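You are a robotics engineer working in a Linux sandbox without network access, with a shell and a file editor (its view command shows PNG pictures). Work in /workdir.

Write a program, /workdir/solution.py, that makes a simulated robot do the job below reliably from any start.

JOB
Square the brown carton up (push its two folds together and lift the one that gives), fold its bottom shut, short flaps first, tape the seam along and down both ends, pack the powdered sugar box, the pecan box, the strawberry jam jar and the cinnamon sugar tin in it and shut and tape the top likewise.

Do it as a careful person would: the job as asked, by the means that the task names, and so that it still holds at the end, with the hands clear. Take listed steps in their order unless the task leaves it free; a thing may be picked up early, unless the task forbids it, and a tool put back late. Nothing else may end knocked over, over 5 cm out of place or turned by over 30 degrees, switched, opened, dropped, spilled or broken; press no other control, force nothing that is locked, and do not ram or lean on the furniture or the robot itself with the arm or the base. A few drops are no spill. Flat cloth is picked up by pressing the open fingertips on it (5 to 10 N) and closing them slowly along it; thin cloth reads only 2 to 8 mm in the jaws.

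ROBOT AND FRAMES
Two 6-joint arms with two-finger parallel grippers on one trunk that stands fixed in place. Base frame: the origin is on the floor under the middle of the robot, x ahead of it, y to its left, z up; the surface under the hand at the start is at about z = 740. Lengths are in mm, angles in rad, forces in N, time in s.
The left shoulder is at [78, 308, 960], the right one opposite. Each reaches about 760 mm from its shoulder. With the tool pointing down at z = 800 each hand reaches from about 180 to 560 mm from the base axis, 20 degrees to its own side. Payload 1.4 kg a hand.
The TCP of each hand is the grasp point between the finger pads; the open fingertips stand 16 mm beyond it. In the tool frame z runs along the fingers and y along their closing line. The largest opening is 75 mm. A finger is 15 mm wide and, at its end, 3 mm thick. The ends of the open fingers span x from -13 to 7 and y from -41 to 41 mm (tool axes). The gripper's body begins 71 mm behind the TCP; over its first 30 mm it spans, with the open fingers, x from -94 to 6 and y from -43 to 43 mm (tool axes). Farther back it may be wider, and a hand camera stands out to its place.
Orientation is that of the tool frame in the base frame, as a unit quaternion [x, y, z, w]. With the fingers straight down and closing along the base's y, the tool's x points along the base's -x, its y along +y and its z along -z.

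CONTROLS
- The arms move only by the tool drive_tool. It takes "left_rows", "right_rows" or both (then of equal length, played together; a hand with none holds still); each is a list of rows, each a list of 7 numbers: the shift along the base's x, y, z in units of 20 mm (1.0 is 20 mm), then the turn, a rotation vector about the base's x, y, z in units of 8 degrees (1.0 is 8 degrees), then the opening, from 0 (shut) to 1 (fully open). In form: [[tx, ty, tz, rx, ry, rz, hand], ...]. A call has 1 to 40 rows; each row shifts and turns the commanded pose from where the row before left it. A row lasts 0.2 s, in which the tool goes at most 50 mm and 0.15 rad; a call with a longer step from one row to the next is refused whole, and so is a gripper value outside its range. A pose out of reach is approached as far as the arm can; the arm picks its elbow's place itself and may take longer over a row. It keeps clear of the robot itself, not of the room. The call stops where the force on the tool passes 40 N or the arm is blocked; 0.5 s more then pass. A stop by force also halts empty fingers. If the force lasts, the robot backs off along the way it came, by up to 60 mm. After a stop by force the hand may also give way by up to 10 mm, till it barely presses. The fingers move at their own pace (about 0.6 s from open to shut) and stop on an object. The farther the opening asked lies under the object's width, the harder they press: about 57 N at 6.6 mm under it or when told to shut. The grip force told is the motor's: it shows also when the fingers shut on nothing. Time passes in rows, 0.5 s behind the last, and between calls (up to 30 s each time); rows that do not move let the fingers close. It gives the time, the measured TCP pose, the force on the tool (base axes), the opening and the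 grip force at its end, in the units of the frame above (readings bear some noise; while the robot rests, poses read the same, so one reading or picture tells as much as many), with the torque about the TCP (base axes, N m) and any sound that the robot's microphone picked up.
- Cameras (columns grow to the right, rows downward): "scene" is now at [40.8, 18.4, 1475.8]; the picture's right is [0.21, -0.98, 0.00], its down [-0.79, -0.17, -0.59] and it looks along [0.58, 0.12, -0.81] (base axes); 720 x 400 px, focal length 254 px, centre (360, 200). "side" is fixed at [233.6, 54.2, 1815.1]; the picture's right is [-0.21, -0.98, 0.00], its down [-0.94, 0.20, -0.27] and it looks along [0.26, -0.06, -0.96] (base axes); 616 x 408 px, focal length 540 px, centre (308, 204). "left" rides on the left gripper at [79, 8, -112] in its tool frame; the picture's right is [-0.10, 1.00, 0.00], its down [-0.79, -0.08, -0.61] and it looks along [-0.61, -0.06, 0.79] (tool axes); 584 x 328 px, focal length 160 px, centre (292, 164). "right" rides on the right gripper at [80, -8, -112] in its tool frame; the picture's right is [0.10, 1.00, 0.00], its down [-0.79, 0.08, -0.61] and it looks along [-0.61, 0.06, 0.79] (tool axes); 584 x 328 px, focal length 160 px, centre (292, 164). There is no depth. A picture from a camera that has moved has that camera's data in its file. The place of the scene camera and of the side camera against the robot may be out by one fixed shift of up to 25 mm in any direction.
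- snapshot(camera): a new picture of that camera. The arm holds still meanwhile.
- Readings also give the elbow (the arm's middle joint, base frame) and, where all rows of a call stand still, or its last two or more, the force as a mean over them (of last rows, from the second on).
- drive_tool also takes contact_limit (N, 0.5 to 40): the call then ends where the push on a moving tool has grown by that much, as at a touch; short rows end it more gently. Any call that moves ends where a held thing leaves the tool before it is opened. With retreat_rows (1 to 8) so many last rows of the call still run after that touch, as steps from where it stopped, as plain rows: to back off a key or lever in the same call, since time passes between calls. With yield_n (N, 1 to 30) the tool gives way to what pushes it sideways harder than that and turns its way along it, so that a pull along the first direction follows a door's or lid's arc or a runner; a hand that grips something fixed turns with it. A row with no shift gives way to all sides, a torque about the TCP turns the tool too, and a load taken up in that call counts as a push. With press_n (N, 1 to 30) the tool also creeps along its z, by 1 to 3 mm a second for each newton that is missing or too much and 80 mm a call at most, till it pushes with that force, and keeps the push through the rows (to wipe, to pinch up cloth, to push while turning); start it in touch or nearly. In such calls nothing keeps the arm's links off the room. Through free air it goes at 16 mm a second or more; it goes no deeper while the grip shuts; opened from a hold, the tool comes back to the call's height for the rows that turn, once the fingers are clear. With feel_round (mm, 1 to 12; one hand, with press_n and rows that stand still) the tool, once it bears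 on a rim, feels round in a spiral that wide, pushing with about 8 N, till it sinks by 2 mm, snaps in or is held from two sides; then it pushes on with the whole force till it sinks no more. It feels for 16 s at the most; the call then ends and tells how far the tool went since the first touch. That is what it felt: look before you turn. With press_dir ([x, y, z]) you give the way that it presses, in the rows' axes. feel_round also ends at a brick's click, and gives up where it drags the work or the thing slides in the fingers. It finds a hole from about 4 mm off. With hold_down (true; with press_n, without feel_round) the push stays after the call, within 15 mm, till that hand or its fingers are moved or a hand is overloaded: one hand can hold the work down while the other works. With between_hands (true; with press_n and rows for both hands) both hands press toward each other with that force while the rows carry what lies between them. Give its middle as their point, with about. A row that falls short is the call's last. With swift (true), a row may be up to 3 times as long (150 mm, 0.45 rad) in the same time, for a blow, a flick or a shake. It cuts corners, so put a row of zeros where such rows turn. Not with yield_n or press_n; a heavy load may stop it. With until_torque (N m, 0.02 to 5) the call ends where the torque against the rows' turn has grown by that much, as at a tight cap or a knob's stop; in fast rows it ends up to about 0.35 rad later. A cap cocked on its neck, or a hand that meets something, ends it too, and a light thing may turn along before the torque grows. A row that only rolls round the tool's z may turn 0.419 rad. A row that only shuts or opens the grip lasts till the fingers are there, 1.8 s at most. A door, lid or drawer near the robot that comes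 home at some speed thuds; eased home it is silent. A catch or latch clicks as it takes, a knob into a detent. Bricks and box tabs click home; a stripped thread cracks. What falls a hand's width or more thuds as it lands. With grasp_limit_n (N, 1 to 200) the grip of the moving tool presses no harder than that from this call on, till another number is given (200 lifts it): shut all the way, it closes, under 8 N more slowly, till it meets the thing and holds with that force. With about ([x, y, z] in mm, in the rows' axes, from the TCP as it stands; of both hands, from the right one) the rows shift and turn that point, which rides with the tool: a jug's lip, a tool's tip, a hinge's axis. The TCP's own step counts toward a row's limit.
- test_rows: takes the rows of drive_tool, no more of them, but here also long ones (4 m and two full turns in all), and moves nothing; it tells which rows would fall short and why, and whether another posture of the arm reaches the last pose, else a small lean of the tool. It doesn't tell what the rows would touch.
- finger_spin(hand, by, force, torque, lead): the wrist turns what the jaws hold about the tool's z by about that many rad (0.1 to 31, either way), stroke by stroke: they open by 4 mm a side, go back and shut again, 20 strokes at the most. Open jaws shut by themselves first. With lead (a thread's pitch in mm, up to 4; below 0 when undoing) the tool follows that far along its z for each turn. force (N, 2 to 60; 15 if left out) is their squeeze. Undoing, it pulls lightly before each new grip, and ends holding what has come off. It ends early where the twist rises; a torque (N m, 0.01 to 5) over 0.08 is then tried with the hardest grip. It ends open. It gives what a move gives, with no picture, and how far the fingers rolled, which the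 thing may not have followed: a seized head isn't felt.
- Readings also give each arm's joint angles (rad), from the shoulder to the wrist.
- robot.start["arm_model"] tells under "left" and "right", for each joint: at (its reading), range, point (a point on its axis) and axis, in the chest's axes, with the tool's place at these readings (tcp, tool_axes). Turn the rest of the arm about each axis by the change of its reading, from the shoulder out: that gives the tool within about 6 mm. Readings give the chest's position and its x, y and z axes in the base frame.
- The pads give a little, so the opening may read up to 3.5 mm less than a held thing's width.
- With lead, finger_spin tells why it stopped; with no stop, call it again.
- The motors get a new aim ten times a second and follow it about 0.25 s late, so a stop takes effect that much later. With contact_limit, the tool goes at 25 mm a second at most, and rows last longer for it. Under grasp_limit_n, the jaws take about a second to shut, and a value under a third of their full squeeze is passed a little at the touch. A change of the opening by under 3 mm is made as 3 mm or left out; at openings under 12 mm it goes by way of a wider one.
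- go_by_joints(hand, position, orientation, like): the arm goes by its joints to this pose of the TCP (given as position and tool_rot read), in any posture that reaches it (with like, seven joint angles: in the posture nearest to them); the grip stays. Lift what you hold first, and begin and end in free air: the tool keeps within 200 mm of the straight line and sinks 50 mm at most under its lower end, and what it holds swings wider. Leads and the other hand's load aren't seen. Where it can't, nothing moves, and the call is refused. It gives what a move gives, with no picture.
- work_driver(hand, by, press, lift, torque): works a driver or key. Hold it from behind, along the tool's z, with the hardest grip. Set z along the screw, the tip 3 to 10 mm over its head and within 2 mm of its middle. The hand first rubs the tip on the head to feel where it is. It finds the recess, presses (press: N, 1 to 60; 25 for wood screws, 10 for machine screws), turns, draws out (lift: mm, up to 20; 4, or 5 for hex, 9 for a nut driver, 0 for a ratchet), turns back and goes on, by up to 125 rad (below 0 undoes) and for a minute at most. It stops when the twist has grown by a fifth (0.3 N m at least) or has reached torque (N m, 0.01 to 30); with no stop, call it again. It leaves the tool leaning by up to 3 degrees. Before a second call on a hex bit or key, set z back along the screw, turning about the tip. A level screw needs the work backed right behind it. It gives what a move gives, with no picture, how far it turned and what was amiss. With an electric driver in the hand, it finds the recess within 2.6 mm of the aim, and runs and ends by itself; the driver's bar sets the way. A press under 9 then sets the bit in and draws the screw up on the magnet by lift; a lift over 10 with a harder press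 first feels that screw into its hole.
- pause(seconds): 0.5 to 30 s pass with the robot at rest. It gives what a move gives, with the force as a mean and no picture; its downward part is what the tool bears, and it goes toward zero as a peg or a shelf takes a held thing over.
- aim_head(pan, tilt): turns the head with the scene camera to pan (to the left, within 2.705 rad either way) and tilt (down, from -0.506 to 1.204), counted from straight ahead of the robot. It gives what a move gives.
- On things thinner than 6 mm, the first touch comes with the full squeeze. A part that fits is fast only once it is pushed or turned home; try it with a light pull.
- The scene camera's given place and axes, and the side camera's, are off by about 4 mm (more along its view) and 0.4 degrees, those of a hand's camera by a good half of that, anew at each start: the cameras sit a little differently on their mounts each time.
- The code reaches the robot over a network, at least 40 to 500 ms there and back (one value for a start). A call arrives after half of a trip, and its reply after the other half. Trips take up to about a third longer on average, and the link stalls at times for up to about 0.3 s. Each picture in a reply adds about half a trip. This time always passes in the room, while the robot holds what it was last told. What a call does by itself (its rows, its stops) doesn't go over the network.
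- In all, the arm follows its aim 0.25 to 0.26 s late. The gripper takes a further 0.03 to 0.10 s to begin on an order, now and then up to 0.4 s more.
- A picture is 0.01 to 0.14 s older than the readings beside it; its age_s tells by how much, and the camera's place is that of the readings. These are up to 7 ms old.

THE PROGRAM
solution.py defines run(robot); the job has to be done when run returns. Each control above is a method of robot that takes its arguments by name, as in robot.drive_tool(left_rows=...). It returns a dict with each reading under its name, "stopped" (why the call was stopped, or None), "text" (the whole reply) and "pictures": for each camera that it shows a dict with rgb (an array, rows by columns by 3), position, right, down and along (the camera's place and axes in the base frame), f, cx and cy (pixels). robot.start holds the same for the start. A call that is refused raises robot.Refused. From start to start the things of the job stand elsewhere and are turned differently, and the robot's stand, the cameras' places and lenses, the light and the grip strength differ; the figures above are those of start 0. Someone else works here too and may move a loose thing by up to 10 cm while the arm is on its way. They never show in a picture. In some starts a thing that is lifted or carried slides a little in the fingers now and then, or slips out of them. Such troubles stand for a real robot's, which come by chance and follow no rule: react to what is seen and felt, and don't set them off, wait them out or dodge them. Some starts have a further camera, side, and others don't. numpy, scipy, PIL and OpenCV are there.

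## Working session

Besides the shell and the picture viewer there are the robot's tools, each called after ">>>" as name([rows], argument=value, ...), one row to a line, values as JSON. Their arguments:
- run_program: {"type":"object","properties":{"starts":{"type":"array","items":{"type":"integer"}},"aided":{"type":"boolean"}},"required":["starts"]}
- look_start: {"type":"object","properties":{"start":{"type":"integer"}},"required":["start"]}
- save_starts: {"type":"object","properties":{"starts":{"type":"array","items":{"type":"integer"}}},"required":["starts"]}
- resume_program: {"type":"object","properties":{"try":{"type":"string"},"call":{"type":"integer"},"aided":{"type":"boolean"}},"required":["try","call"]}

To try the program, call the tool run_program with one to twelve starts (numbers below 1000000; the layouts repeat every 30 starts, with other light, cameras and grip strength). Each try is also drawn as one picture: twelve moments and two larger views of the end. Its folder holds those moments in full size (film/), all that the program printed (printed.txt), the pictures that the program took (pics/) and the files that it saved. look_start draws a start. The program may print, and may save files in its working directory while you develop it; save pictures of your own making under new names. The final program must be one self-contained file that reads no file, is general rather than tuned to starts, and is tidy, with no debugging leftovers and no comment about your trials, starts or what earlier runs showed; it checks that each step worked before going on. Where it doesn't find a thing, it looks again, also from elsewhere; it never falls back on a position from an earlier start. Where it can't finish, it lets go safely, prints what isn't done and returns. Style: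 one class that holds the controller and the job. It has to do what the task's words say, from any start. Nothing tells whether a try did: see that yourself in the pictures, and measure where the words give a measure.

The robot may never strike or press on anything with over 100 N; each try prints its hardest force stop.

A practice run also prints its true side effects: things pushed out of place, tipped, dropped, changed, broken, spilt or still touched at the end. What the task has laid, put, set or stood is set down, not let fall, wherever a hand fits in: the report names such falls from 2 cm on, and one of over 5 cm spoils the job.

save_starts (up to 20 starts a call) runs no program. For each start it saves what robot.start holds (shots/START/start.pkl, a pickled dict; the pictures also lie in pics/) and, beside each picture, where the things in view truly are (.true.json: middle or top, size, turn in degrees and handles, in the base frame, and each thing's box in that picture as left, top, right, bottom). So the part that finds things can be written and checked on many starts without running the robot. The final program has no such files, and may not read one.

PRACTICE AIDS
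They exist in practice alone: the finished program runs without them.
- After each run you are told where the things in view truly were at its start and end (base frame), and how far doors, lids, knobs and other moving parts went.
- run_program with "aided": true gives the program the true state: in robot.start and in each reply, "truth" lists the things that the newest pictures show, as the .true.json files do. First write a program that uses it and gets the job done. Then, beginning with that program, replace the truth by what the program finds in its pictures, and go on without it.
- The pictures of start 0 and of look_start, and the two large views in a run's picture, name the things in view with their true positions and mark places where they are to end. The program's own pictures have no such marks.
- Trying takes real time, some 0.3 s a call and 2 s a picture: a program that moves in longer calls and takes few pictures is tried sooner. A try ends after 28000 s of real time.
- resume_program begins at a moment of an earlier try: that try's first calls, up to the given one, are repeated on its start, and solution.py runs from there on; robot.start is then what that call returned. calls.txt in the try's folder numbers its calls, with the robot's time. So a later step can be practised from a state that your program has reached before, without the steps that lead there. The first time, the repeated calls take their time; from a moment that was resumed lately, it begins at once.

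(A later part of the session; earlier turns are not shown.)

```bash
cd /workdir; cat src/d_open.py | sed -n 1,200p
```

```text
    # ------------------------------------------------------------------ the carton's frame

    def at(self, x, y, z):
        """A point of the carton's frame, z above the table."""
        return self.carton.foot + rot_z(self.carton.yaw) @ vec(x, y, z)

    def along(self, x, y, z):
        return rot_z(self.carton.yaw) @ vec(x, y, z)

    def tool(self, heading, tilt, camera):
        """A tool's axes, with headings counted from the carton's X."""
        return rot_z(self.carton.yaw) @ tool(heading, tilt, camera)

    def place_of(self, hand):
        """Where a hand's working point is, in the carton's frame."""
        return (self.where(hand) - self.carton.foot) @ rot_z(self.carton.yaw)

    def miss(self, hand):
        """How far a hand's working point is off its aim, in the carton's axes."""
        return (self.where(hand) - self.aim(hand).point) @ rot_z(self.carton.yaw)

    def astray(self, shift, turn):
        """Whether the carton is farther than this off the work spot."""
        return np.linalg.norm(self.carton.foot - self.spot.foot) > shift or abs(self.carton.yaw - self.spot.yaw) > turn

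    def carton_blocks(self):
        carton, axes = self.carton, rot_z(self.carton.yaw)
        if carton.hinge:
            top = carton.hinge + 6 + FLAP * max(0, *map(cos, carton.flaps.values()))
            return [block(carton.foot, axes, (-104, -74, 0), (104, 74, top))]
        side, deep = axes @ rot_y(-carton.shear), 4 + 30 * sin(carton.shear)
        return [block(self.at(-102, 0, 4), side, (0, -127, -deep), (WIDTH, 127, 4)),
                block(self.at(102, 0, 4), side, (0, -127, -4), (WIDTH, 127, deep)),
                block(self.at(-102, 0, 4) + side[:, 0] * WIDTH, axes, (0, -127, -deep), (LENGTH, 127, 4))]

    # ------------------------------------------------------------------ squaring up

    def choose_backstop(self):
        """The left fingertips on the table at the left fold, their edge as high as its crease."""
        blocks = self.room(carton=False)[1:] + [
            block(self.carton.foot, rot_z(self.carton.yaw), (-88, -127, 0), (100, 127, 150)),
            block(ZERO, LEVEL, (0, -900, 600), (1200, 900, TABLE - 10))]
        options = ((None, [way(self.at(x, 0, 0), self.tool(heading, tilt, heading + side), TIP, 0,
                               self.along(push, 0, -5)) for x, push in ((-120, 0), (-104, 18))])
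                   for tilt, (heading, side) in product(
                       (44, 38, 50), ((20, -90), (35, -90), (5, -90), (50, -90), (-10, 90), (-25, 90))))
        return self.choose('left', options, blocks, enough=14)

    def on_fold(self, start, shear, force):
        """Carries the right fold from a waypoint on it to this shear; the hand rights itself on the way."""
        rise = self.along(cos(shear) - cos(start.shear), 0, sin(shear) - sin(start.shear)) * 140
        righting = np.cross(start.rot[:, 2], self.tool(100, start.lean, 0)[:, 2])
        turn = unit(righting) * math.degrees(math.asin(np.linalg.norm(righting)))
        return moved(start, rise, rot=turned(turn * np.interp(shear, (65, 115), (0, 1))) @ start.rot,
                     force=self.along(force[0], 0, force[1]))

    def choose_pusher(self, wider=0):
        """The right fingers at the right fold: one on the table, the other as high as the crease."""
        shear = self.carton.shear

        def ways(tilt, heading, lean):
            grip = 8.6 / sin(tilt) - 6 + wider
            start = way(self.at(102 + 140 * cos(shear), 0, 3 + 140 * sin(shear)),
                        self.tool(heading, tilt, heading + 90), (4, grip / 2 + 1.5, 16), grip)
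            start = moved(start, shear=shear, lean=lean)
            return [moved(start, self.along(20, 0, 0)), self.on_fold(start, shear + 8, (-22, 0)),
                    self.on_fold(start, 65, (-7, -3)), self.on_fold(start, 100, (-3, -10)),
                    self.on_fold(start, 135, (-2, -10))]

        options = ((option, ways(*option)) for option in product((30, 24, 36), (170, 150, 130, 115), (6, 16, 26)))
        return self.choose('right', options, self.room(carton=False)[1:], enough=12)

    def flap_pinch(self, place, axes, slant, x, back=0., dip=5., grip=0.):
        """The left fingers on the near flap of a wall that has this middle, in a tube with these axes."""
        rot = rot_z(slant) @ rot_y(dip) @ frame(vec(1, 0, 0), vec(0, 1, 0))
        return way(place + axes @ (vec(x, -113, 0) - rot[:, 2] * back), axes @ rot, grip=grip)

    def raising(self, u, slant, x, dip, back=0., grip=0., lift=25.):
        """The left fingers on the tube, this share of the way from where it lies to standing on the spot."""
        middle = self.at(140 * cos(self.carton.shear if self.carton.shear > 70 else 85), 0, 0)
        high = (57.5 if self.sealed else 127) * sin(90 * u) + 74 * cos(90 * u) + lift
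        axes = rot_z(self.carton.yaw + wrap(self.spot.yaw - self.carton.yaw) * u) @ rot_x(-90 * u)
        place = middle + (self.spot.foot - middle) * u ** .7 + UP * high + axes[:, 2] * 72
        return self.flap_pinch(place, axes, slant, x, back, dip * (1 - u) + back / 28, grip)

    def on_far_flap(self, back):
        """The open left fingers round the standing tube's far flap, or so far before it."""
        place = self.at(70 * cos(self.carton.shear), 2 + 70 * sin(self.carton.shear), self.carton.hinge - 51.5)
        return self.flap_pinch(place, rot_z(self.carton.yaw) @ rot_x(-90), 30, -45, back, 0, 60)

    def choose_pinch(self):
        """The left hand's grasp of the lying tube, slanted enough for the lower finger to pass the side flap."""
        options = (((slant, x, dip), [self.raising(0, slant, x, dip, 85, 60, 0), self.raising(0, slant, x, dip, lift=0),
                                      *(self.raising(u, slant, x, dip) for u in (.25, .5, 1))])
                   for dip, (x, slant) in product((5, 14, 20), ((-35, 30), (-35, 37), (-15, 25), (-50, 37))))
        return self.choose('left', options, self.room(carton=False)[1:], enough=10)

    def outline(self):
        return np.array([self.at(x, y, 5) for x in range(-100, 241, 34) for y in range(-127, 128, 42)])

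    def rate_place(self, floor):
        """How well the flat carton can be opened, bent over and stood up where it lies."""
        leaning = np.array([self.at(-104 - z, y, z) for z in (10, 30, 50) for y in range(-127, 128, 32)])
        others = self.room(carton=False)[1:]
        worth = min(self.gaps(self.outline(), others).min() + 4, self.gaps(leaning, others).min() - 8,
                    min(self.at(-120, 0, 0)[0], self.at(272, 0, 0)[0]) - self.edge - 10,
                    self.carton.foot[0] - max(self.edge + 70, 375), 34 - abs(self.carton.yaw + 86))
        for rating, allowance in ((self.choose_backstop, 0), (self.choose_pusher, 0), (self.best_push, 6)):
            if worth > floor:
                worth = min(worth, rating()[0] + allowance)
        return worth

    def as_if(self, shift, turn, question, *arguments):
        """Answers a question about the carton as if it were shifted and turned."""
        home = self.carton
        self.carton = changed(home, foot=home.foot + shift, yaw=home.yaw + turn)
        answer = question(*arguments)
        self.carton = home
        return answer

    def slide_path(self, shift, turn):
        """How well the carton can be slid so far, clear of other things, and the first stops (shift, turn).

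        It turns on the spot, and only where the left hand can pin it.
        """
        others, best = self.room(carton=False)[1:], (-1e9, None)
        now = min(10, self.gaps(self.outline(), others).min())
        for via in (ZERO, shift, shift * vec(1, 0, 0), shift * vec(0, 1, 0), shift / 2):
            stops = np.array([(0, 0, 0, 0), (*via, 0), (*via, turn), (*shift, turn)])
            places = np.vstack([np.linspace(a, b, 5)[1:] for a, b in zip(stops, stops[1:]) if (a != b).any()])
            swept = np.vstack([self.as_if(p[:3], p[3], self.outline) for p in places])
            worth = self.gaps(swept, others).min() - now + 15
            if turn and worth > best[0]:
                worth = min(worth, self.as_if(via, 0, self.choose_press, 'left', -55, [(ZERO, turn)])[0] + 5)
            if worth > best[0]:
                best = (worth, [(via, 0), (shift, 0)] if not turn else [(via, 0)] if via.any() else [(ZERO, turn)])
            if worth >= 14:
                break
        return best

    def choose_press(self, hand, x, path):
        """Fingertips over the flat carton, on it, and on it at each stop of a slide."""
        spots = [self.as_if(*stop, self.at, x, -25, 6) for stop in [(ZERO, 0), *path]]
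        heading = -45 if hand == 'left' else 10
        options = ((None, [way(p, tool(heading, tilt, heading + 180), TIP, 0)
                           for p in (spots[0] + UP * 40, *spots)]) for tilt in range(0, 49, 8))
        return self.choose(hand, options, self.room(carton=False)[1:], enough=12)

    def better_place(self):
        """The shortest slide of the flat carton that leaves room and reach for both hands."""
        yaw, best = self.carton.yaw, (min(14, self.rate_place(-1e9)), None)
        turns = {0, *(wrap(goal - yaw) for goal in (-103, -88) if abs(goal - yaw) > 8)}
        moves = [(2 + math.hypot(x, y) / 80 + abs(turn) / 14, vec(x, y, 0), turn)
                 for x, y, turn in product(range(-125, 51, 25), range(-150, 126, 25), turns) if x or y or turn]
        for cost, shift, turn in sorted(moves, key=lambda move: move[0]):
            if 14 - cost <= best[0]:
                break
            worth = min(14, self.as_if(shift, turn, self.rate_place, best[0] + cost))
            if worth - cost > best[0]:
                clear, path = self.slide_path(shift, turn)
                if min(worth, clear) - cost > best[0]:
                    best = (min(worth, clear) - cost, path)
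        return best[1]

    def slide_flat(self, path):
        """Slides the flat carton through stops (shift, turn) under the right fingertips; to turn it, under both."""
        plans = {hand: self.choose_press(hand, x, path)[2]
                 for hand, x in ({'left': -55, 'right': 150} if path[-1][1] else {'right': 60}).items()}
        old, press, ways = self.carton, -4.5 * UP, {}
        self.line_up(**{hand: plan[0] for hand, plan in plans.items()})
        for hand, plan in plans.items():
            stops = [self.carried(w, old) for w in plan[1:]]
            ways[hand] = [stops[0], way(force=press)]
            for a, b in zip(stops, stops[1:]):
                slide = b.point - a.point
                ways[hand] += [way(force=press + 3.5 * slide / max(10, np.linalg.norm(slide))), b]
            ways[hand].append(way(force=press))
        self.go(8, **ways)
        self.carton = changed(self.carton, foot=self.carton.foot + path[-1][0], yaw=self.carton.yaw + path[-1][1])
        self.let_go(**{hand: UP * 50 for hand in plans})
        self.park(*plans)
        self.look()

    def skim(self, **moves):
        """Feels for the table with these hands (waypoint, shift), and skims over it; anew, lower, if one rides up."""
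        self.go(6, **{hand: [moved(w, -3 * UP, force=ZERO), way(force=-2.5 * UP)] for hand, (w, _) in moves.items()})
        for hand in [*moves] * 3:
            if self.miss(hand)[2] < -3.5:
                self.step(hand, -8 * UP, 4)
        level = {hand: moved(w, UP * (self.where(hand) - w.point)[2], force=ZERO) for hand, (w, _) in moves.items()}
        for up in (2, -3, -7):
            self.go(5, **{hand: [moved(w, UP * 2), moved(w, UP * up), moved(w, UP * up + moves[hand][1]),
                                 moved(w, moves[hand][1], force=-4 * UP)] for hand, w in level.items()})
            level = {hand: w for hand, w in level.items() if self.where(hand)[2] > w.point[2] + 2}
            if not level:
                return

    def push_folds(self, push, wider):
        """Pushes the two folds together, lifts the right one as it gives, and bends the tube over."""
```

```bash
cd /workdir; sed -n 1,385p src/b_ctl.py
```

```text
    # ------------------------------------------------------------------ the arms' model

    def solve(self, hand, point, rot):
        """The joint angles for a TCP pose, and how many degrees they keep from their limits."""
        wrist = point - rot @ vec(44, 0, 166.3) - self.arm[hand].base
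        yaw = atan2(wrist[1], wrist[0])
        local = rot_z(-yaw) @ rot @ FLANGE.T
        swing = math.degrees(math.asin(np.clip(local[1, 0], -1, 1)))
        pitch = wrap(atan2(-local[2, 0], local[0, 0]) - 60) + 60
        rest = rot_z(-swing) @ rot_y(-pitch) @ local
        out = math.hypot(wrist[0], wrist[1]) - 20 - 74 * cos(pitch)
        up = wrist[2] + 74 * sin(pitch)
        span, upper, fore = math.hypot(out, up), 264, 252.3
        bend = math.degrees(math.acos(np.clip(
            (span ** 2 - upper ** 2 - fore ** 2) / (2 * upper * fore), -1, 1)))
        shoulder = atan2(out, up) - atan2(fore * sin(bend), upper + fore * cos(bend))
        elbow = bend + 13.76
        q = vec(yaw, shoulder, elbow, pitch + 90 - shoulder - elbow, swing,
                atan2(rest[2, 1], rest[1, 1]))
        stretch = bend - 10 - max(0, span - upper - fore)
        motors = q - self.arm[hand].offset
        return q, min((motors - LOW).min(), (HIGH - motors).min(), stretch / 2, 160 - elbow)

    def forward(self, hand, q):
        """The TCP pose for these joint angles, with each joint's place and axis."""
        place, rot, places, axes = self.arm[hand].base, LEVEL, [], []
        chain = ((rot_z, 2, 0, (20, 0, 0)), (rot_y, 1, 0, (0, 0, 264)),
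                 (rot_y, 1, -90, (245, 0, 60)), (rot_y, 1, 0, (74, 0, 0)),
                 (rot_z, 2, 0, (0, 0, 0)), (rot_x, 0, 0, (166.3, 0, -44)))
        for angle, (about, axis, zero, link) in zip(q, chain):
            places.append(place)
            axes.append(rot[:, axis])
            rot = rot @ about(angle + zero)
            place = place + rot @ link
        return place, rot @ FLANGE, np.array(places), np.array(axes)

    def torques(self, hand, q, force, at):
        """The joint torques (N m) that push with a force at a point of the tool."""
        point, rot, places, axes = self.forward(hand, q)
        return np.cross(axes, point + rot @ at - places) @ force / 1000

    def lag(self, hand, q, torque):
        """How far each joint trails its command for friction, and how far it sags."""
        point, rot, places, axes = self.forward(hand, q)
        middles = [*(places[1:4] + places[2:5]) / 2, point + rot @ vec(-40, 0, -115)]
        masses = (1.3, 1., .5, 1.)
        lever = np.zeros(6)
        for j in (1, 2, 3):
            arm = sum(m * (c - places[j]) for m, c in zip(masses[j - 1:], middles[j - 1:]))
            lever[j] = np.cross(arm, -UP) @ axes[j] / 1000
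        friction = vec(.33, .77, .26, 1.23, 1, .89)
        friction += vec(0, .95, 1.45, 2.25, 0, 0) * np.abs(lever - torque / 9.8)
        return friction, vec(0, -.35 * lever[1], -.1, 0, 0, 0)

    # ------------------------------------------------------------------ moving

    def call(self, control, **arguments):
        reply = getattr(self.robot, control)(**arguments)
        if 'left_position' in reply:
            self.reply = reply
        return reply

    def reading(self, hand):
        """The TCP pose as the motors tell it."""
        return (vec(*self.reply[hand + '_position']),
                Rotation.from_quat(self.reply[hand + '_tool_rot']).as_matrix())

    def joints(self, hand):
        """The joint angles, put right by what the cameras have shown."""
        q, side = np.degrees(self.reply[hand + '_joint angles']), self.arm[hand].side
        return vec(-side * q[0], q[1], q[3], q[4], side * (q[5] - 90), -side * q[6]) + self.arm[hand].offset

    def pose(self, hand):
        """The TCP pose as it truly is."""
        point, rot = self.forward(hand, self.joints(hand))[:2]
        return point + self.arm[hand].bias, rot

    def width(self, hand):
        return self.reply[hand + '_grip_width']

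    def where(self, hand):
        """Where the hand's working point has got to."""
        point, rot = self.pose(hand)
        return point + rot @ self.arm[hand].at

    def aim(self, hand):
        """The waypoint that the hand was last sent to."""
        arm = self.arm[hand]
        point, rot = self.forward(hand, arm.q)[:2]
        return way(point + rot @ arm.at + arm.bias, rot, arm.at, arm.grip, arm.force)

    def take_over(self, hand):
        """Goes on from where the hand is, as the robot does after a stop."""
        arm = self.arm[hand]
        arm.q, arm.command, arm.force = self.joints(hand), self.reading(hand), ZERO
        arm.slack, arm.push, arm.trim = np.zeros(6), np.zeros(6), np.zeros(6)

    def posture(self, hand, w):
        return self.solve(hand, w.point - w.rot @ w.at - self.arm[hand].bias, w.rot)

    def leg(self, hand, start, end, shares, by_joints):
        """Joint angles along a straight leg, or along one that is straight in the joints."""
        first, last = self.posture(hand, start)[0], self.posture(hand, end)[0]
        if by_joints:
            return [first + (last - first) * u for u in shares]
        origin = start.point + start.rot @ (end.at - start.at)
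        turn = turn_of(end.rot @ start.rot.T)
        return [self.posture(hand, way(origin + (end.point - origin) * u,
                                       turned(turn * u) @ start.rot, end.at))[0] for u in shares]

    def go(self, pace=25, rows=1, rest=1, by_joints=False, squeeze=None, **ways):
        """Takes each named hand through its waypoints, in step; pace is in mm a row."""
        ways = {hand: w if isinstance(w, list) else [w] for hand, w in ways.items()}
        now = {hand: self.aim(hand) for hand in ways}
        plan = {hand: [] for hand in ways}
        for k in range(max(map(len, ways.values()))):
            goal, count = {}, rows
            for hand, stops in ways.items():
                w, old = stops[min(k, len(stops) - 1)], now[hand]
                given = {key: value for key, value in vars(w).items() if value is not None}
                goal[hand] = new = Record(**{**vars(old), **given})
                if w.point is None:
                    new.at = old.at
                poses = [self.forward(hand, q)[:2] for q in
                         self.leg(hand, old, new, np.linspace(0, 1, 5), by_joints)]
                for (p0, r0), (p1, r1) in zip(poses, poses[1:]):
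                    count = max(count, 4 * np.linalg.norm(p1 - p0) / pace,
                                4 * np.linalg.norm(turn_of(r1 @ r0.T)) / min(7, 2.5 + pace / 8))
                count = max(count, np.linalg.norm(new.force - old.force) / 2.5)
            count = math.ceil(count - 1e-3)
            shares = np.arange(1, count + 1) / count
            for hand, new in goal.items():
                old = now[hand]
                plan[hand] += [(q, new.grip, old.force + (new.force - old.force) * u, new.at)
                               for q, u in zip(self.leg(hand, old, new, shares, by_joints), shares)]
            now = goal
        self.play(plan, rest, squeeze)

    def row(self, hand, margin, q, grip, force, at):
        """A row toward these joint angles, led by friction, sag and the wanted push, and the command after it."""
        arm = self.arm[hand]
        torque = self.torques(hand, q, force, at)
        if arm.weight:
            torque = torque + self.torques(hand, q, UP * arm.weight[0], arm.weight[1])
        push = np.degrees(torque / STIFFNESS)
        if force.any():
            lead = self.forward(hand, q + 1.15 * push)[0] - self.forward(hand, q)[0]
            push = push * min(1, FARTHEST_LEAD / np.linalg.norm(lead))
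        arm.slack = np.clip(arm.slack + (q - arm.q + .3 * (push - arm.push)) / .12, -1, 1)
        arm.trim = arm.trim * np.exp(-np.abs(q - arm.q) / 2)
        arm.q, arm.push, arm.grip, arm.force, arm.at = q, push, grip, force, at
        friction, sag = self.lag(hand, q, torque)
        wanted = q - arm.offset + arm.slack * friction + sag + arm.trim + push
        point, rot = self.forward(hand, np.clip(wanted, LOWEST_AIM + margin, HIGH - .5 - margin))[:2]
        shift, turn = point - arm.command[0], turn_of(rot @ arm.command[1].T)
        share = min(1, 49 / (np.linalg.norm(shift) + 1e-9), 8.4 / (np.linalg.norm(turn) + 1e-9))
        arm.command = arm.command[0] + shift * share, turned(turn * share) @ arm.command[1]
        return [*map(float, shift * share / 20), *map(float, turn * share / 8), float(grip / OPEN)], arm.command

    def play(self, plan, rest, squeeze):
        """Sends a plan in calls of 40 rows at most; goes on where a flap slips off a finger or an arm falls short."""
        plan = {hand: steps + steps[-1:] * rest for hand, steps in plan.items()}
        limit, slips, shorts = {} if squeeze is None else {'grasp_limit_n': squeeze}, 0, 0
        while left := max(map(len, plan.values())):
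            sent = {hand: [self.row(hand, min(8, 2 * shorts), *step) for step in steps[:40]]
                    for hand, steps in plan.items()}
            rows = {hand + '_rows': [row for row, _ in sent[hand]] for hand in plan}
            reply = self.call('drive_tool', **rows, **limit)
            stop, short = reply['stopped'], re.search(r'(left|right) hand out of reach\D*(\d+)', reply['text'])
            lost, done, again = [hand for hand in HANDS if self.has_lost(hand)], 40, 0
            if stop and (lost or slips == 3 or 'left the tool' not in stop):
                for hand in HANDS:
                    self.take_over(hand)
                    self.command_pose(hand, *self.reading(hand))
                raise Trouble(stop.split(';')[0])
            if stop:
                done, again, slips = int(re.search(r'\d+', stop)[0]), 3, slips + 1
                for hand, arm in self.arm.items():
                    arm.command = self.reading(hand)
                    plan.setdefault(hand, [(arm.q, arm.grip, arm.force, arm.at)] * left)
            elif short:
                done, again, shorts = int(short[2]), 2 * (shorts < 4), shorts + 1
                for hand in plan:
                    self.arm[hand].command = sent[hand][done - 1][1]
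                self.command_pose(short[1], *self.reading(short[1]))
            if lost:
                raise Trouble(f'the {lost[0]} hand has lost what it held')
            plan = {hand: steps[done - 1:done] * again + steps[done:] for hand, steps in plan.items()}

    def command_pose(self, hand, point, rot):
        """Has the robot find its own way to a TCP pose, which it then takes as its command."""
        try:
            self.call('go_by_joints', hand=hand, position=point.tolist(), like=list(self.reply[hand + '_joint angles']),
                      orientation=Rotation.from_matrix(rot).as_quat().tolist())
            self.arm[hand].command = self.reading(hand) if self.reply['stopped'] else (point, rot)
        except self.robot.Refused:
            self.arm[hand].command = self.reading(hand)

    def settle(self, *hands):
        """Trims the command of hands in free air till they read what was asked."""
        for _ in range(3):
            plan = {}
            for hand in hands:
                arm = self.arm[hand]
                error = np.clip(arm.q, LOWEST_AIM + arm.offset + .5, HIGH + arm.offset - 1) - self.joints(hand)
                miss = np.linalg.norm(self.where(hand) - self.aim(hand).point)
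                if miss > 2 or np.abs(error).max() > .7:
                    large, ahead = np.abs(error) > .15, error * arm.slack > .9 * np.abs(error)
                    arm.trim = np.where(large, np.where(ahead, np.clip(arm.trim + error, -4, 4), 0), arm.trim)
                    arm.slack = np.where(large, np.sign(error), arm.slack)
                    plan[hand] = [(arm.q, arm.grip, arm.force, arm.at)]
            if not plan:
                return
            self.play(plan, 2, None)

    def arrive(self, hand):
        """Settles a hand that has come to rest well off its waypoint."""
        if np.linalg.norm(self.where(hand) - self.aim(hand).point) > 5:
            self.settle(hand)

    def step(self, hand, shift, pace=15, **changes):
        self.go(pace, **{hand: moved(self.aim(hand), shift, **changes)})

    # ------------------------------------------------------------------ keeping clear

    def shape(self, hand, grip):
        """The hand as boxes and as points on them, in the tool's axes."""
        half = round(grip / 6) * 3
        if (hand, half) not in self.shapes:
            rail, lens = 65 - half * .58, 8 * self.arm[hand].side
            parts = [((-94, -rail, -101), (6, rail, -71)), ((-77, -33, -200), (-11, 33, -101)),
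                     ((-11, lens - 6, -140), (70, lens + 6, -118)),
                     ((70, lens - 14, -136), (103, lens + 14, -103))]
            points = [point for part in parts for point in edge_points(*block(ZERO, LEVEL, *part))]
            for side, back in product((1, -1), (0, 10, 20, 32, 45, 59, 73, 87)):
                wide, thick = 13 + .93 * max(0, back - 5), half + 3 + .2 * back
                points += [(x, side * thick, 16 - back) for x in np.linspace(-wide, 7, 3)]
                if back in (20, 45, 87):
                    parts.append(((-wide, side * half, 16 - back), (7, side * thick, 16 - back * .4)))
            self.shapes[hand, half] = parts, np.array(points)
        return self.shapes[hand, half]

    def hand_blocks(self, hand, w=None, cargo=True):
        """A hand and its forearm as an obstacle, where it is or at a waypoint."""
        w = w or self.aim(hand)
        point = w.point - w.rot @ w.at
        blocks = [block(point, w.rot, *part) for part in self.shape(hand, w.grip or 0)[0]]
        places, axes = self.forward(hand, self.posture(hand, w)[0])[2:]
        for a, b in (places[2:4], places[3:5], (places[4] + axes[4] * 45, places[4] + axes[4] * 78)):
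            blocks.append(block(a, frame(b - a, vec(.01, .02, 1)), (-42, -42, -20),
                                (42, 42, np.linalg.norm(b - a) + 20)))
        return blocks + [(point + w.rot @ middle, w.rot @ axes, half)
                         for middle, axes, half in self.arm[hand].cargo if cargo]

    def load(self, hand, blocks=(), weight=None):
        """Notes what the hand now carries: boxes of the room, and their weight with its point."""
        w, arm = self.aim(hand), self.arm[hand]
        point = w.point - w.rot @ w.at
        arm.cargo = [((middle - point) @ w.rot, w.rot.T @ axes, half) for middle, axes, half in blocks]
        arm.outline = [edge_points(*part) for part in arm.cargo]
        arm.weight = weight and (weight[0], (weight[1] - point) @ w.rot)
        arm.held_width = self.width(hand)

    def has_lost(self, hand):
        """Whether the fingers have closed in on where their cargo was."""
        return bool(self.arm[hand].cargo) and self.width(hand) < .58 * self.arm[hand].held_width

    @staticmethod
    def thing_block(thing):
        return block(thing.foot, rot_z(thing.yaw), thing.size * vec(-.5, -.5, 0), thing.size * vec(.5, .5, 1))

    def room(self, carton=True, but=None):
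        """What stands about, as boxes: table, leaflet, trunk, tray, things, tape gun and carton."""
        blocks = [block(ZERO, LEVEL, (self.edge, -900, 600), (1200, 900, TABLE)),
                  block(vec(self.edge + 400, 0, TABLE), rot_y(12), (0, -560, 0), (300, 200, 320)),
                  block(ZERO, LEVEL, (-200, -480, 925), (176, 480, 950))]
        blocks += [self.thing_block(thing) for thing in (self.tray, *self.things)
                   if thing is not but and not thing.held and not thing.done]
        if self.gun is not but and not self.gun.held:
            blocks += [block(self.gun.foot, rot_z(self.gun.yaw), *part) for part in GUN_PARTS]
        return blocks + (self.carton_blocks() if carton else [])

    @staticmethod
    def gaps(points, blocks):
        """Each point's distance from the nearest box, below 0 inside."""
        middles, axes, halves = map(np.array, zip(*blocks))
        out = np.abs((points[None] - middles[:, None]) @ axes) - halves[:, None]
        return (np.linalg.norm(np.maximum(out, 0), axis=2) + np.minimum(out.max(2), 0)).min(0)

    def clearance(self, hand, q, grip, blocks, bare=0, cargo=True):
        """The least gap between arm and boxes, or hand and upper arm, but for so many mm of the fingertips."""
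        point, rot, places, axes = self.forward(hand, q)
        points = self.shape(hand, grip)[1]
        points = np.vstack([points[points[:, 2] <= 16 - bare], *self.arm[hand].outline * cargo])
        points = point + self.arm[hand].bias + points @ rot.T
        links = np.vstack([np.linspace(places[2], places[3], 7), places[4] + axes[4] * 62])
        gaps, upper = self.gaps(np.vstack([points, links]), blocks), unit(places[2] - places[1])
        beside = points - places[1] - np.clip((points - places[1]) @ upper, 0, 264)[:, None] * upper
        return min(gaps[:-8].min(), (gaps[-8:] - (42, 40, 37, 33, 29, 25, 22, 36)).min(),
                   np.linalg.norm(beside, axis=1).min() - 55)

    def rate(self, hand, ways, blocks=None, bare=25, floor=-1e9):
        """How well a hand can take these waypoints: the least of its reach and its clearance."""
        postures = [self.posture(hand, w) for w in ways]
        worth = min(1.5 * margin for _, margin in postures)
        for w, (q, _) in zip(ways, postures):
            if worth > floor and w.force is not None:
                led = q - self.arm[hand].offset + np.degrees(self.torques(hand, q, w.force, w.at) / STIFFNESS)
                worth = min(worth, 3 * (led - LOW).min() + 6, 3 * (HIGH - led).min() + 6)
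            if worth > floor and blocks:
                worth = min(worth, self.clearance(hand, q, w.grip or 0, blocks, bare, False))
        return worth

    def choose(self, hand, options, blocks=None, bare=25, enough=20):
        """The first option (name, waypoints) that rates well enough, else the best, with its rate."""
        best = (-1e9, None, None)
        for name, ways in options:
            worth = self.rate(hand, ways, blocks, bare, best[0])
            if worth > best[0]:
                best = (worth, name, ways)
                if worth >= enough:
                    break
        return best

    def travel(self, hand, goal, pace=40):
        """Goes to a waypoint in free air, round whatever is in the way."""
        self.arm[hand].bias = ZERO
        blocks = self.room() + self.hand_blocks(HANDS[hand == 'left'])
        start = self.aim(hand)
        goal = moved(goal, force=ZERO, grip=start.grip if goal.grip is None else goal.grip)
        first, (last, margin) = self.posture(hand, start)[0], self.posture(hand, goal)
        if margin < -15:
            raise Trouble(f'the {hand} hand cannot reach where it has to go')
        ends = [self.clearance(hand, q, goal.grip, blocks) for q in (first, last)]

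        def raised(q, by):
            """The arm drawn up and in at its shoulder and elbow."""
            return q + vec(0, -by, -.2 * by, .2 * by, 0, 0)

        middle, best = (first + last) / 2, (-1e9, None)
        routes = [[]] + [[raised(middle, by)] for by in (8, 16, 26)]
        for by in (6, 14, 24):
            routes += [[raised(first, by)], [raised(last, by)], [raised(first, by), raised(last, by)],
                       [raised(first, by), raised(middle, by + 10), raised(last, by)]]
        for route in routes:
            stops = [first, *route, last]
            path = np.vstack([np.linspace(a, b, 2 + int(np.abs(b - a).max() / 6))
                              for a, b in zip(stops, stops[1:])])
            points = np.array([self.forward(hand, q)[0] for q in path])
            worth = 0
            for q, point in zip(path, points):
                wanted = min(30, *(gap + .25 * np.linalg.norm(point - end) - 1
                                   for gap, end in zip(ends, points[[0, -1]])))
                worth = min(worth, self.clearance(hand, q, goal.grip, blocks) - wanted)
                if worth < best[0]:
                    break
            if worth > best[0]:
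                best = (worth, route)
            if worth >= 0:
                break
        vias = [way(*self.forward(hand, q)[:2], grip=goal.grip, force=ZERO) for q in best[1]]
        self.go(pace, by_joints=True, **{hand: vias + [goal]})

    def aside(self, hand):
        """A place for a hand out of the scene camera's view of the work."""
        side = self.arm[hand].side
        return way(vec(330, 440 * side, 990), tool(20 * side, 20, 180 + 20 * side))

    def park(self, *hands):
        for hand in hands:
            if np.linalg.norm(self.aim(hand).point - self.aside(hand).point) > 30:
                self.travel(hand, self.aside(hand))

    def flee(self, hand):
        """Has the robot find its own way aside for an empty hand that is stuck close to its trunk."""
        goal = self.aside(hand)
        if not self.arm[hand].cargo and np.linalg.norm(self.where(hand) - goal.point) > 60:
            self.command_pose(hand, goal.point, goal.rot)
            self.arm[hand].q = self.joints(hand)

    def let_go(self, **shifts):
        """Ends all pushing where these hands are, and draws them off by the given shifts."""
        here = {hand: changed(self.aim(hand), point=self.where(hand), force=ZERO) for hand in shifts}
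        self.go(12, **{hand: [w, moved(w, shifts[hand] / 5), moved(w, shifts[hand])] for hand, w in here.items()})
```

```bash
cd /workdir; sed -n 199,344p src/d_open.py; cut -c1-400 runs/122_start1029/printed.txt; tools/lg.sh 122 1029 35 135 200 | head -90
```

```text
    def push_folds(self, push, wider):
        """Pushes the two folds together, lifts the right one as it gives, and bends the tube over."""
        stop, pusher = moved(self.choose_backstop()[2][0], force=ZERO), self.choose_pusher(wider)[2][0]
        old = self.carton
        for up in (55, 22):
            self.line_up(left=moved(stop, UP * up), right=moved(pusher, UP * up))
            stop, pusher, old = self.carried(stop, old), self.carried(pusher, old), self.carton
        if pusher.shear < 12:
            self.skim(left=(stop, self.along(20, 0, 0)), right=(pusher, self.along(-26, 0, 0)))
        else:
            self.skim(left=(stop, self.along(18, 0, 0)))
            self.go(5, right=[moved(pusher, UP * 4), moved(pusher, self.along(-24, 0, 4))])

        def carry(*stages):
            """Takes the fold through (shear, push, press); tells how much it lags behind the last."""
            self.go(6, left=[way(force=self.along(min(14, .7 * push), 0, -5)) for _, push, _ in stages],
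                    right=[self.on_fold(start, max(shear, start.shear), (-push, -press))
                           for shear, push, press in stages])
            return self.miss('right')[0]

        start = moved(pusher, self.along(-22, 0, 0))
        carry((0, 10 if pusher.shear < 12 else 5, 1))
        start = moved(start, self.where('right') - start.point)
        if start.shear < 12 and (carry((10, 10, 0), (10, push, 0), (10, push, 0)) < -30
                                 or carry((17, 15, 0), (25, 12, 1), (45, 8.5, 2)) > 10):
            carry((3, 7, 0))
        elif carry((60, 7, 3), (75, 6, 4), (90, 4.5, 6), (92, 3.5, 11)) > 22:
            carry((40, 0, 0))
        else:
            return self.bend_over(start, stop)
        self.let_go(left=self.along(-20, 0, 50), right=self.along(40, 0, 45))

    def bend_over(self, start, stop):
        """Presses the upright tube's corner far past square, so that it springs back to square."""
        start = moved(start, self.along(self.miss('right')[0] / 2, 0, 0))
        self.go(15, left=[way(force=ZERO), moved(stop, self.along(-10, 0, 70))])
        self.carton.shear = 88
        self.park('left')
        self.go(7, right=[self.on_fold(start, shear, (push, -10))
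                          for shear, push in ((105, -3), (120, -2), (130, -1.5), (137, -1.5))])
        self.go(7, right=[self.on_fold(start, shear, (-1, -3)) for shear in (128, 115, 100)])
        self.let_go(right=self.along(15, 0, 50))

    def square_up(self):
        """Slides the flat carton to where both hands can work on it, and opens it to a square tube."""
        for _ in range(6):
            path = self.carton.shear < 12 and self.better_place()
            if not path:
                break
            self.slide_flat(path)
        self.push_folds(*((19, 0), (22, 0), (24, -4), (24, 4))[self.attempt % 4])
        self.park(*HANDS)
        self.carton.shear = 88
        self.look(shears=(FLAT, 20, 35, 50, 65, 78), anyhow=True)

    def pinch_flap(self):
        self.go(rows=4, left=way(grip=0), squeeze=200)
        if not .8 < self.width('left') < 7:
            raise Trouble('the left fingers have missed the flap')

    def best_push(self):
        """How well the left hand can take the tube after a push away from the robot, and that push."""
        def rating():
            far_end = np.array([self.at(x, y, 5) for x in (-104, 0, 104) for y in (0, 60, 127)])
            return min(12, self.gaps(far_end, self.room(carton=False)[1:]).min(), self.choose_pinch()[0])

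        best = (-1e9, 0)
        for by in (0, 35, 60, 90, 120):
            if best[0] < 12 - by / 20:
                best = max(best, (self.as_if(self.along(0, by, 0), 0, rating) - by / 20, by))
        return best

    def push_tube(self):
        """Pushes the lying tube away from the robot, if the left arm has no room to take it there."""
        by = self.best_push()[1]
        if by:
            x, z = 70 * cos(self.carton.shear), 140 * sin(self.carton.shear) - 8
            stops = (-150, z + 55), (-150, z), (by - 132, z), (by - 148, z), (by - 148, z + 55)
            options = ((None, [way(self.at(x, *stop), self.tool(-90, tilt, camera), TIP, 0) for stop in stops])
                       for tilt, camera in product((0, 8, -8, 16), (0, 180)))
            old, ways = self.carton, self.choose('right', options, self.room(carton=False)[1:], enough=12)[2]
            self.line_up(right=ways[0])
            self.go(7, right=[self.carried(w, old) for w in ways[1:]])
            self.carton = changed(self.carton, foot=self.at(0, by, 0))
            self.park('right')
            self.look()

    def raise_tube(self):
        """Takes the lying carton by its upper near flap and stands it on the work spot, near end up."""
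        self.find_things(self.picture('scene'), 40)
        self.choose_spot()
        self.push_tube()
        hinge, pinch = HINGE_UPRIGHT if self.sealed else HINGE_INVERTED, self.choose_pinch()[1]
        self.line_up(left=self.raising(0, *pinch, 85, 60, 0))
        self.go(8, left=self.raising(0, *pinch, 0, 60, 0))
        self.pinch_flap()
        self.arm['left'].bias = self.arm['left'].bias - UP * max(0, self.miss('left')[2])
        self.go(12, left=[self.raising(u, *pinch) for u in np.linspace(0, 1, 7)])
        self.go(5, left=self.raising(1, *pinch, lift=5))
        self.carton = changed(self.carton, foot=self.spot.foot, yaw=self.spot.yaw, shear=85, hinge=hinge)
        self.look(loose=True, shears=(55, 70), anyhow=True)
        if not self.carton.hinge:
            raise Trouble('the carton does not stand')

    def stands_ready(self):
        """Whether the carton stands square near the work spot, or the work on its flaps has begun."""
        carton = self.carton
        begun = self.sealed or carton.hinge and max(carton.flaps.values()) > 30
        return begun or carton.hinge and carton.shear > 78 and not self.astray(70, 18)

    def stand_up(self):
        """Sets the carton square on the work spot, holding it by its far flap."""
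        if self.carton.hinge:
            self.line_up(left=self.on_far_flap(85))
            self.go(8, left=self.on_far_flap(0))
            self.pinch_flap()
        else:
            self.raise_tube()
        if self.astray(10, 4):
            held = self.aim('left')
            goal = self.as_if(self.spot.foot - self.carton.foot, self.spot.yaw - self.carton.yaw,
                              self.carried, held, self.carton)
            self.go(5, left=[moved(held, UP * 22), moved(goal, UP * 22), goal])
            self.carton = changed(self.carton, foot=self.spot.foot, yaw=self.spot.yaw)
            self.look(loose=True)
        for _ in range(2):
            if self.carton.shear < 85:
                self.pull_square()
                self.look(loose=True)
        self.go(rows=4, left=way(grip=50))
        self.step('left', self.along(-50, 0, 60))
        self.park('left')
        self.look(anyhow=True)

    def pull_square(self):
        """While the left hand holds the far flap, the right one draws the near right corner past square."""
        top, x = self.carton.hinge + FLAP, 100 - 45 * cos(self.carton.shear)
        out = 126 + 70 * cos(self.carton.shear)
        stops = [(x - 28, -38, top + 30), (x - 28, -38, top - 22), (out, -42, top - 22), (out - 57, -40, top - 22),
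                 (out - 62, -38, top + 30)]
        options = ((None, [way(self.at(*stop), self.tool(heading, tilt, camera), TIP, 0) for stop in stops])
                   for tilt, heading, camera in product((15, 25, 35), (60, 90), (-60, -90, -120)))
        above, *ways = self.choose('right', options, self.hand_blocks('left'), enough=12)[2]
        self.travel('right', above)
        self.go(6, right=ways)
        self.park('right')
Trouble with "square the carton up": stopped in row 10 (left hand): the arm was blocked (hand on something outside)
Trouble with "square the carton up": stopped in row 11 (left hand): the arm was blocked (hand on something outside)
Trouble with "square the carton up": stopped in row 11 (left hand): the arm was blocked (hand on something outside)
Trouble with "square the carton up": stopped in row 12 (left hand): the arm was blocked (hand on something outside)
Trouble with "pack the things": the cinnamon sugar tin has been moved
The carton is packed, and taped at both ends.
fith@0 meha@6 lata@25 sqca@47! fica@114 sqca@115! fica@142 sqca@143! fica@194 sqca@195! fica@222 sqca@223 stca@280 fosh@301 fosh@319 folo@334 tabo@411 tabo@452 tabo@550 tuca@554 path@575 path@598 path@620 path@644 path@669 path@717 path@740 path@765! fica@776 path@777 path@796 fosh@818 fosh@832 folo@847 tato@919 tato@963 tato@1058 puta@1062 end@1091 real 2293s cpu 150 | c 430,-264,57 yaw -64 th 90
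#35 take_gun:11 r(345,174,33) e(1,2,4) F(0,-1,1) w75 | c 453,-379,6 yaw -119 th 2 
#36 take_gun:15 r(345,175,34) e(1,4,5) F(0,-2,1) w22 | c 453,-379,6 yaw -119 th 2 
#37 take_gun:23 r(341,171,59) e(-2,2,6) F(0,0,-1) w22 R(220,330,53) | c 453,-379,6 yaw -119 th 2 
#38 set_gun:5 r(415,116,31) e(-3,1,0) F(0,0,-1) w22 R(311,285,26) | c 453,-379,6 yaw -119 th 2 
#42 set_gun:7 r(420,121,30) e(2,4,9) F(0,0,0) w22 R(317,291,26) | c 453,-379,6 yaw -119 th 2 
#43 set_gun:10 r(421,120,37) e(3,4,7) F(0,-1,0) w22 | c 453,-379,6 yaw -119 th 2 
#44 set_gun:11 r(420,115,34) e(2,-2,5) F(0,0,1) w75 | c 453,-379,6 yaw -119 th 2 
#45 set_gun:12 r(416,103,141) e(2,-2,2) F(0,-1,2) w75 | c 453,-379,6 yaw -119 th 2 
  #47 look s66 err(1,6,0,0) 
== square the carton up 0 (call 47)
   slide (492,-322,-119) ['(-75,0,0)']
  #53 look s69 r59 r(60,-24,48)d(-1,2,2) err(1,6,0,0) 
#55 slide_flat:13 r(97,-95,12) e(0,-5,6) F(0,1,-11) w0 | c 377,-376,6 yaw -118 th 2 
#56 let_go:slide_flat r(59,-31,62) e(-2,-1,0) F(0,0,1) w0 | c 377,-376,6 yaw -118 th 2 
  #58 look s67 err(2,4,0,0) 
   slide (413,-318,-119) ['(0,0,16)']
  #67 look s65 l66 r66 l(-52,-22,46)d(3,4,1) r(142,-28,44)d(-8,-1,-2) err(1,5,-1,0) 
#69 slide_flat:13 l(-44,-36,17) e(2,3,11) F(0,0,-5) w0 r(150,14,9) e(-1,-3,3) F(1,0,-7) w0 | c 401,-385,6 yaw -108 th 2 
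#70 let_go:slide_flat l(-56,-22,66) e(-3,1,0) F(1,1,-1) w0 r(147,-26,60) e(-1,2,1) F(0,0,-2) w0 | c 401,-385,6 yaw -108 th 2 
  #73 look s69 err(2,3,0,0) 
   slide (425,-321,-108) ['(0,0,0)', '(-25,-25,0)']
  #79 look s75 r67 r(59,-25,48)d(-1,0,1) err(2,4,0,0) 
#80 slide_flat:13 r(92,-41,12) e(1,0,6) F(0,0,-9) w0 | c 377,-411,6 yaw -108 th 2 
#81 let_go:slide_flat r(61,-24,61) e(0,1,-1) F(0,0,0) w0 | c 377,-411,6 yaw -108 th 2 
  #83 look s66 err(2,3,0,0) 
  #91 look s65 l59 r69 l(-113,2,59)d(7,1,2) r(253,1,61)d(-9,0,-3) err(3,2,0,0) 
  #97 look s65 l61 r70 l(-120,0,53)d(1,1,-2) r(261,3,62)d(-3,2,-1) err(2,1,0,0) 
  #103 look s65 l64 r68 l(-120,0,23)d(-1,1,0) r(261,1,28)d(-2,2,-1) err(2,1,0,0) 
#105 skim:2 l(-118,-1,-1) e(2,-1,2) F(0,0,-2) w0 r(263,-3,6) e(1,-3,1) F(0,1,-3) w11 | c 377,-411,6 yaw -108 th 2 
#106 skim:8 l(-105,0,-2) e(-5,0,-1) F(1,0,-4) w0 r(241,-1,5) e(5,-1,-1) F(-1,1,-5) w11 | c 378,-410,6 yaw -107 th 2 
#107 carry:2 l(-101,-1,0) e(-1,-1,2) F(7,0,-5) w0 r(235,-3,6) e(-5,-3,-2) F(-9,0,-1) w10 | c 378,-409,6 yaw -107 th 2 
#108 carry:2 l(-108,4,1) e(-8,4,3) F(16,1,-6) w0 r(234,-4,27) e(1,-1,1) F(-16,0,-1) w11 | c 380,-406,16 yaw -109 th 6   >>stopped in row 10 (left hand): the arm was blocked (hand on something outside)
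!! TROUBLE stopped in row 10 (left hand): the arm was blocked (hand on something outside)
#111 let_go:withdraw r(266,-43,123) e(-1,-2,0) F(0,0,0) w11 | c 378,-406,6 yaw -109 th 2 
#112 let_go:withdraw l(-164,-40,82) e(0,-3,-2) F(0,0,0) w0 | c 378,-406,6 yaw -109 th 2 
== find the carton again 0 (call 114)
  #115 look s69 err(2,1,0,0) 
== square the carton up 1 (call 115)
  #124 look s67 l61 r71 l(-116,-1,53)d(6,0,-1) r(261,-1,64)d(0,-1,0) err(2,1,0,0) 
  #132 look s67 l62 r72 l(-119,5,27)d(0,1,2) r(262,-1,31)d(0,-1,0) err(2,1,0,0) 
#133 skim:2 l(-120,2,-1) e(0,2,2) F(0,0,-2) w0 r(263,-1,8) e(1,-1,3) F(0,0,-2) w11 | c 378,-406,6 yaw -109 th 2 
#134 skim:8 l(-106,2,-1) e(-6,2,0) F(1,0,-4) w0 r(244,-1,7) e(8,-1,-1) F(-2,0,-6) w11 | c 380,-403,6 yaw -109 th 2 
#135 carry:2 l(-101,0,0) e(-1,1,1) F(7,0,-5) w0 r(239,-2,9) e(-1,-2,1) F(-10,0,-2) w10 | c 380,-403,6 yaw -109 th 2 
```

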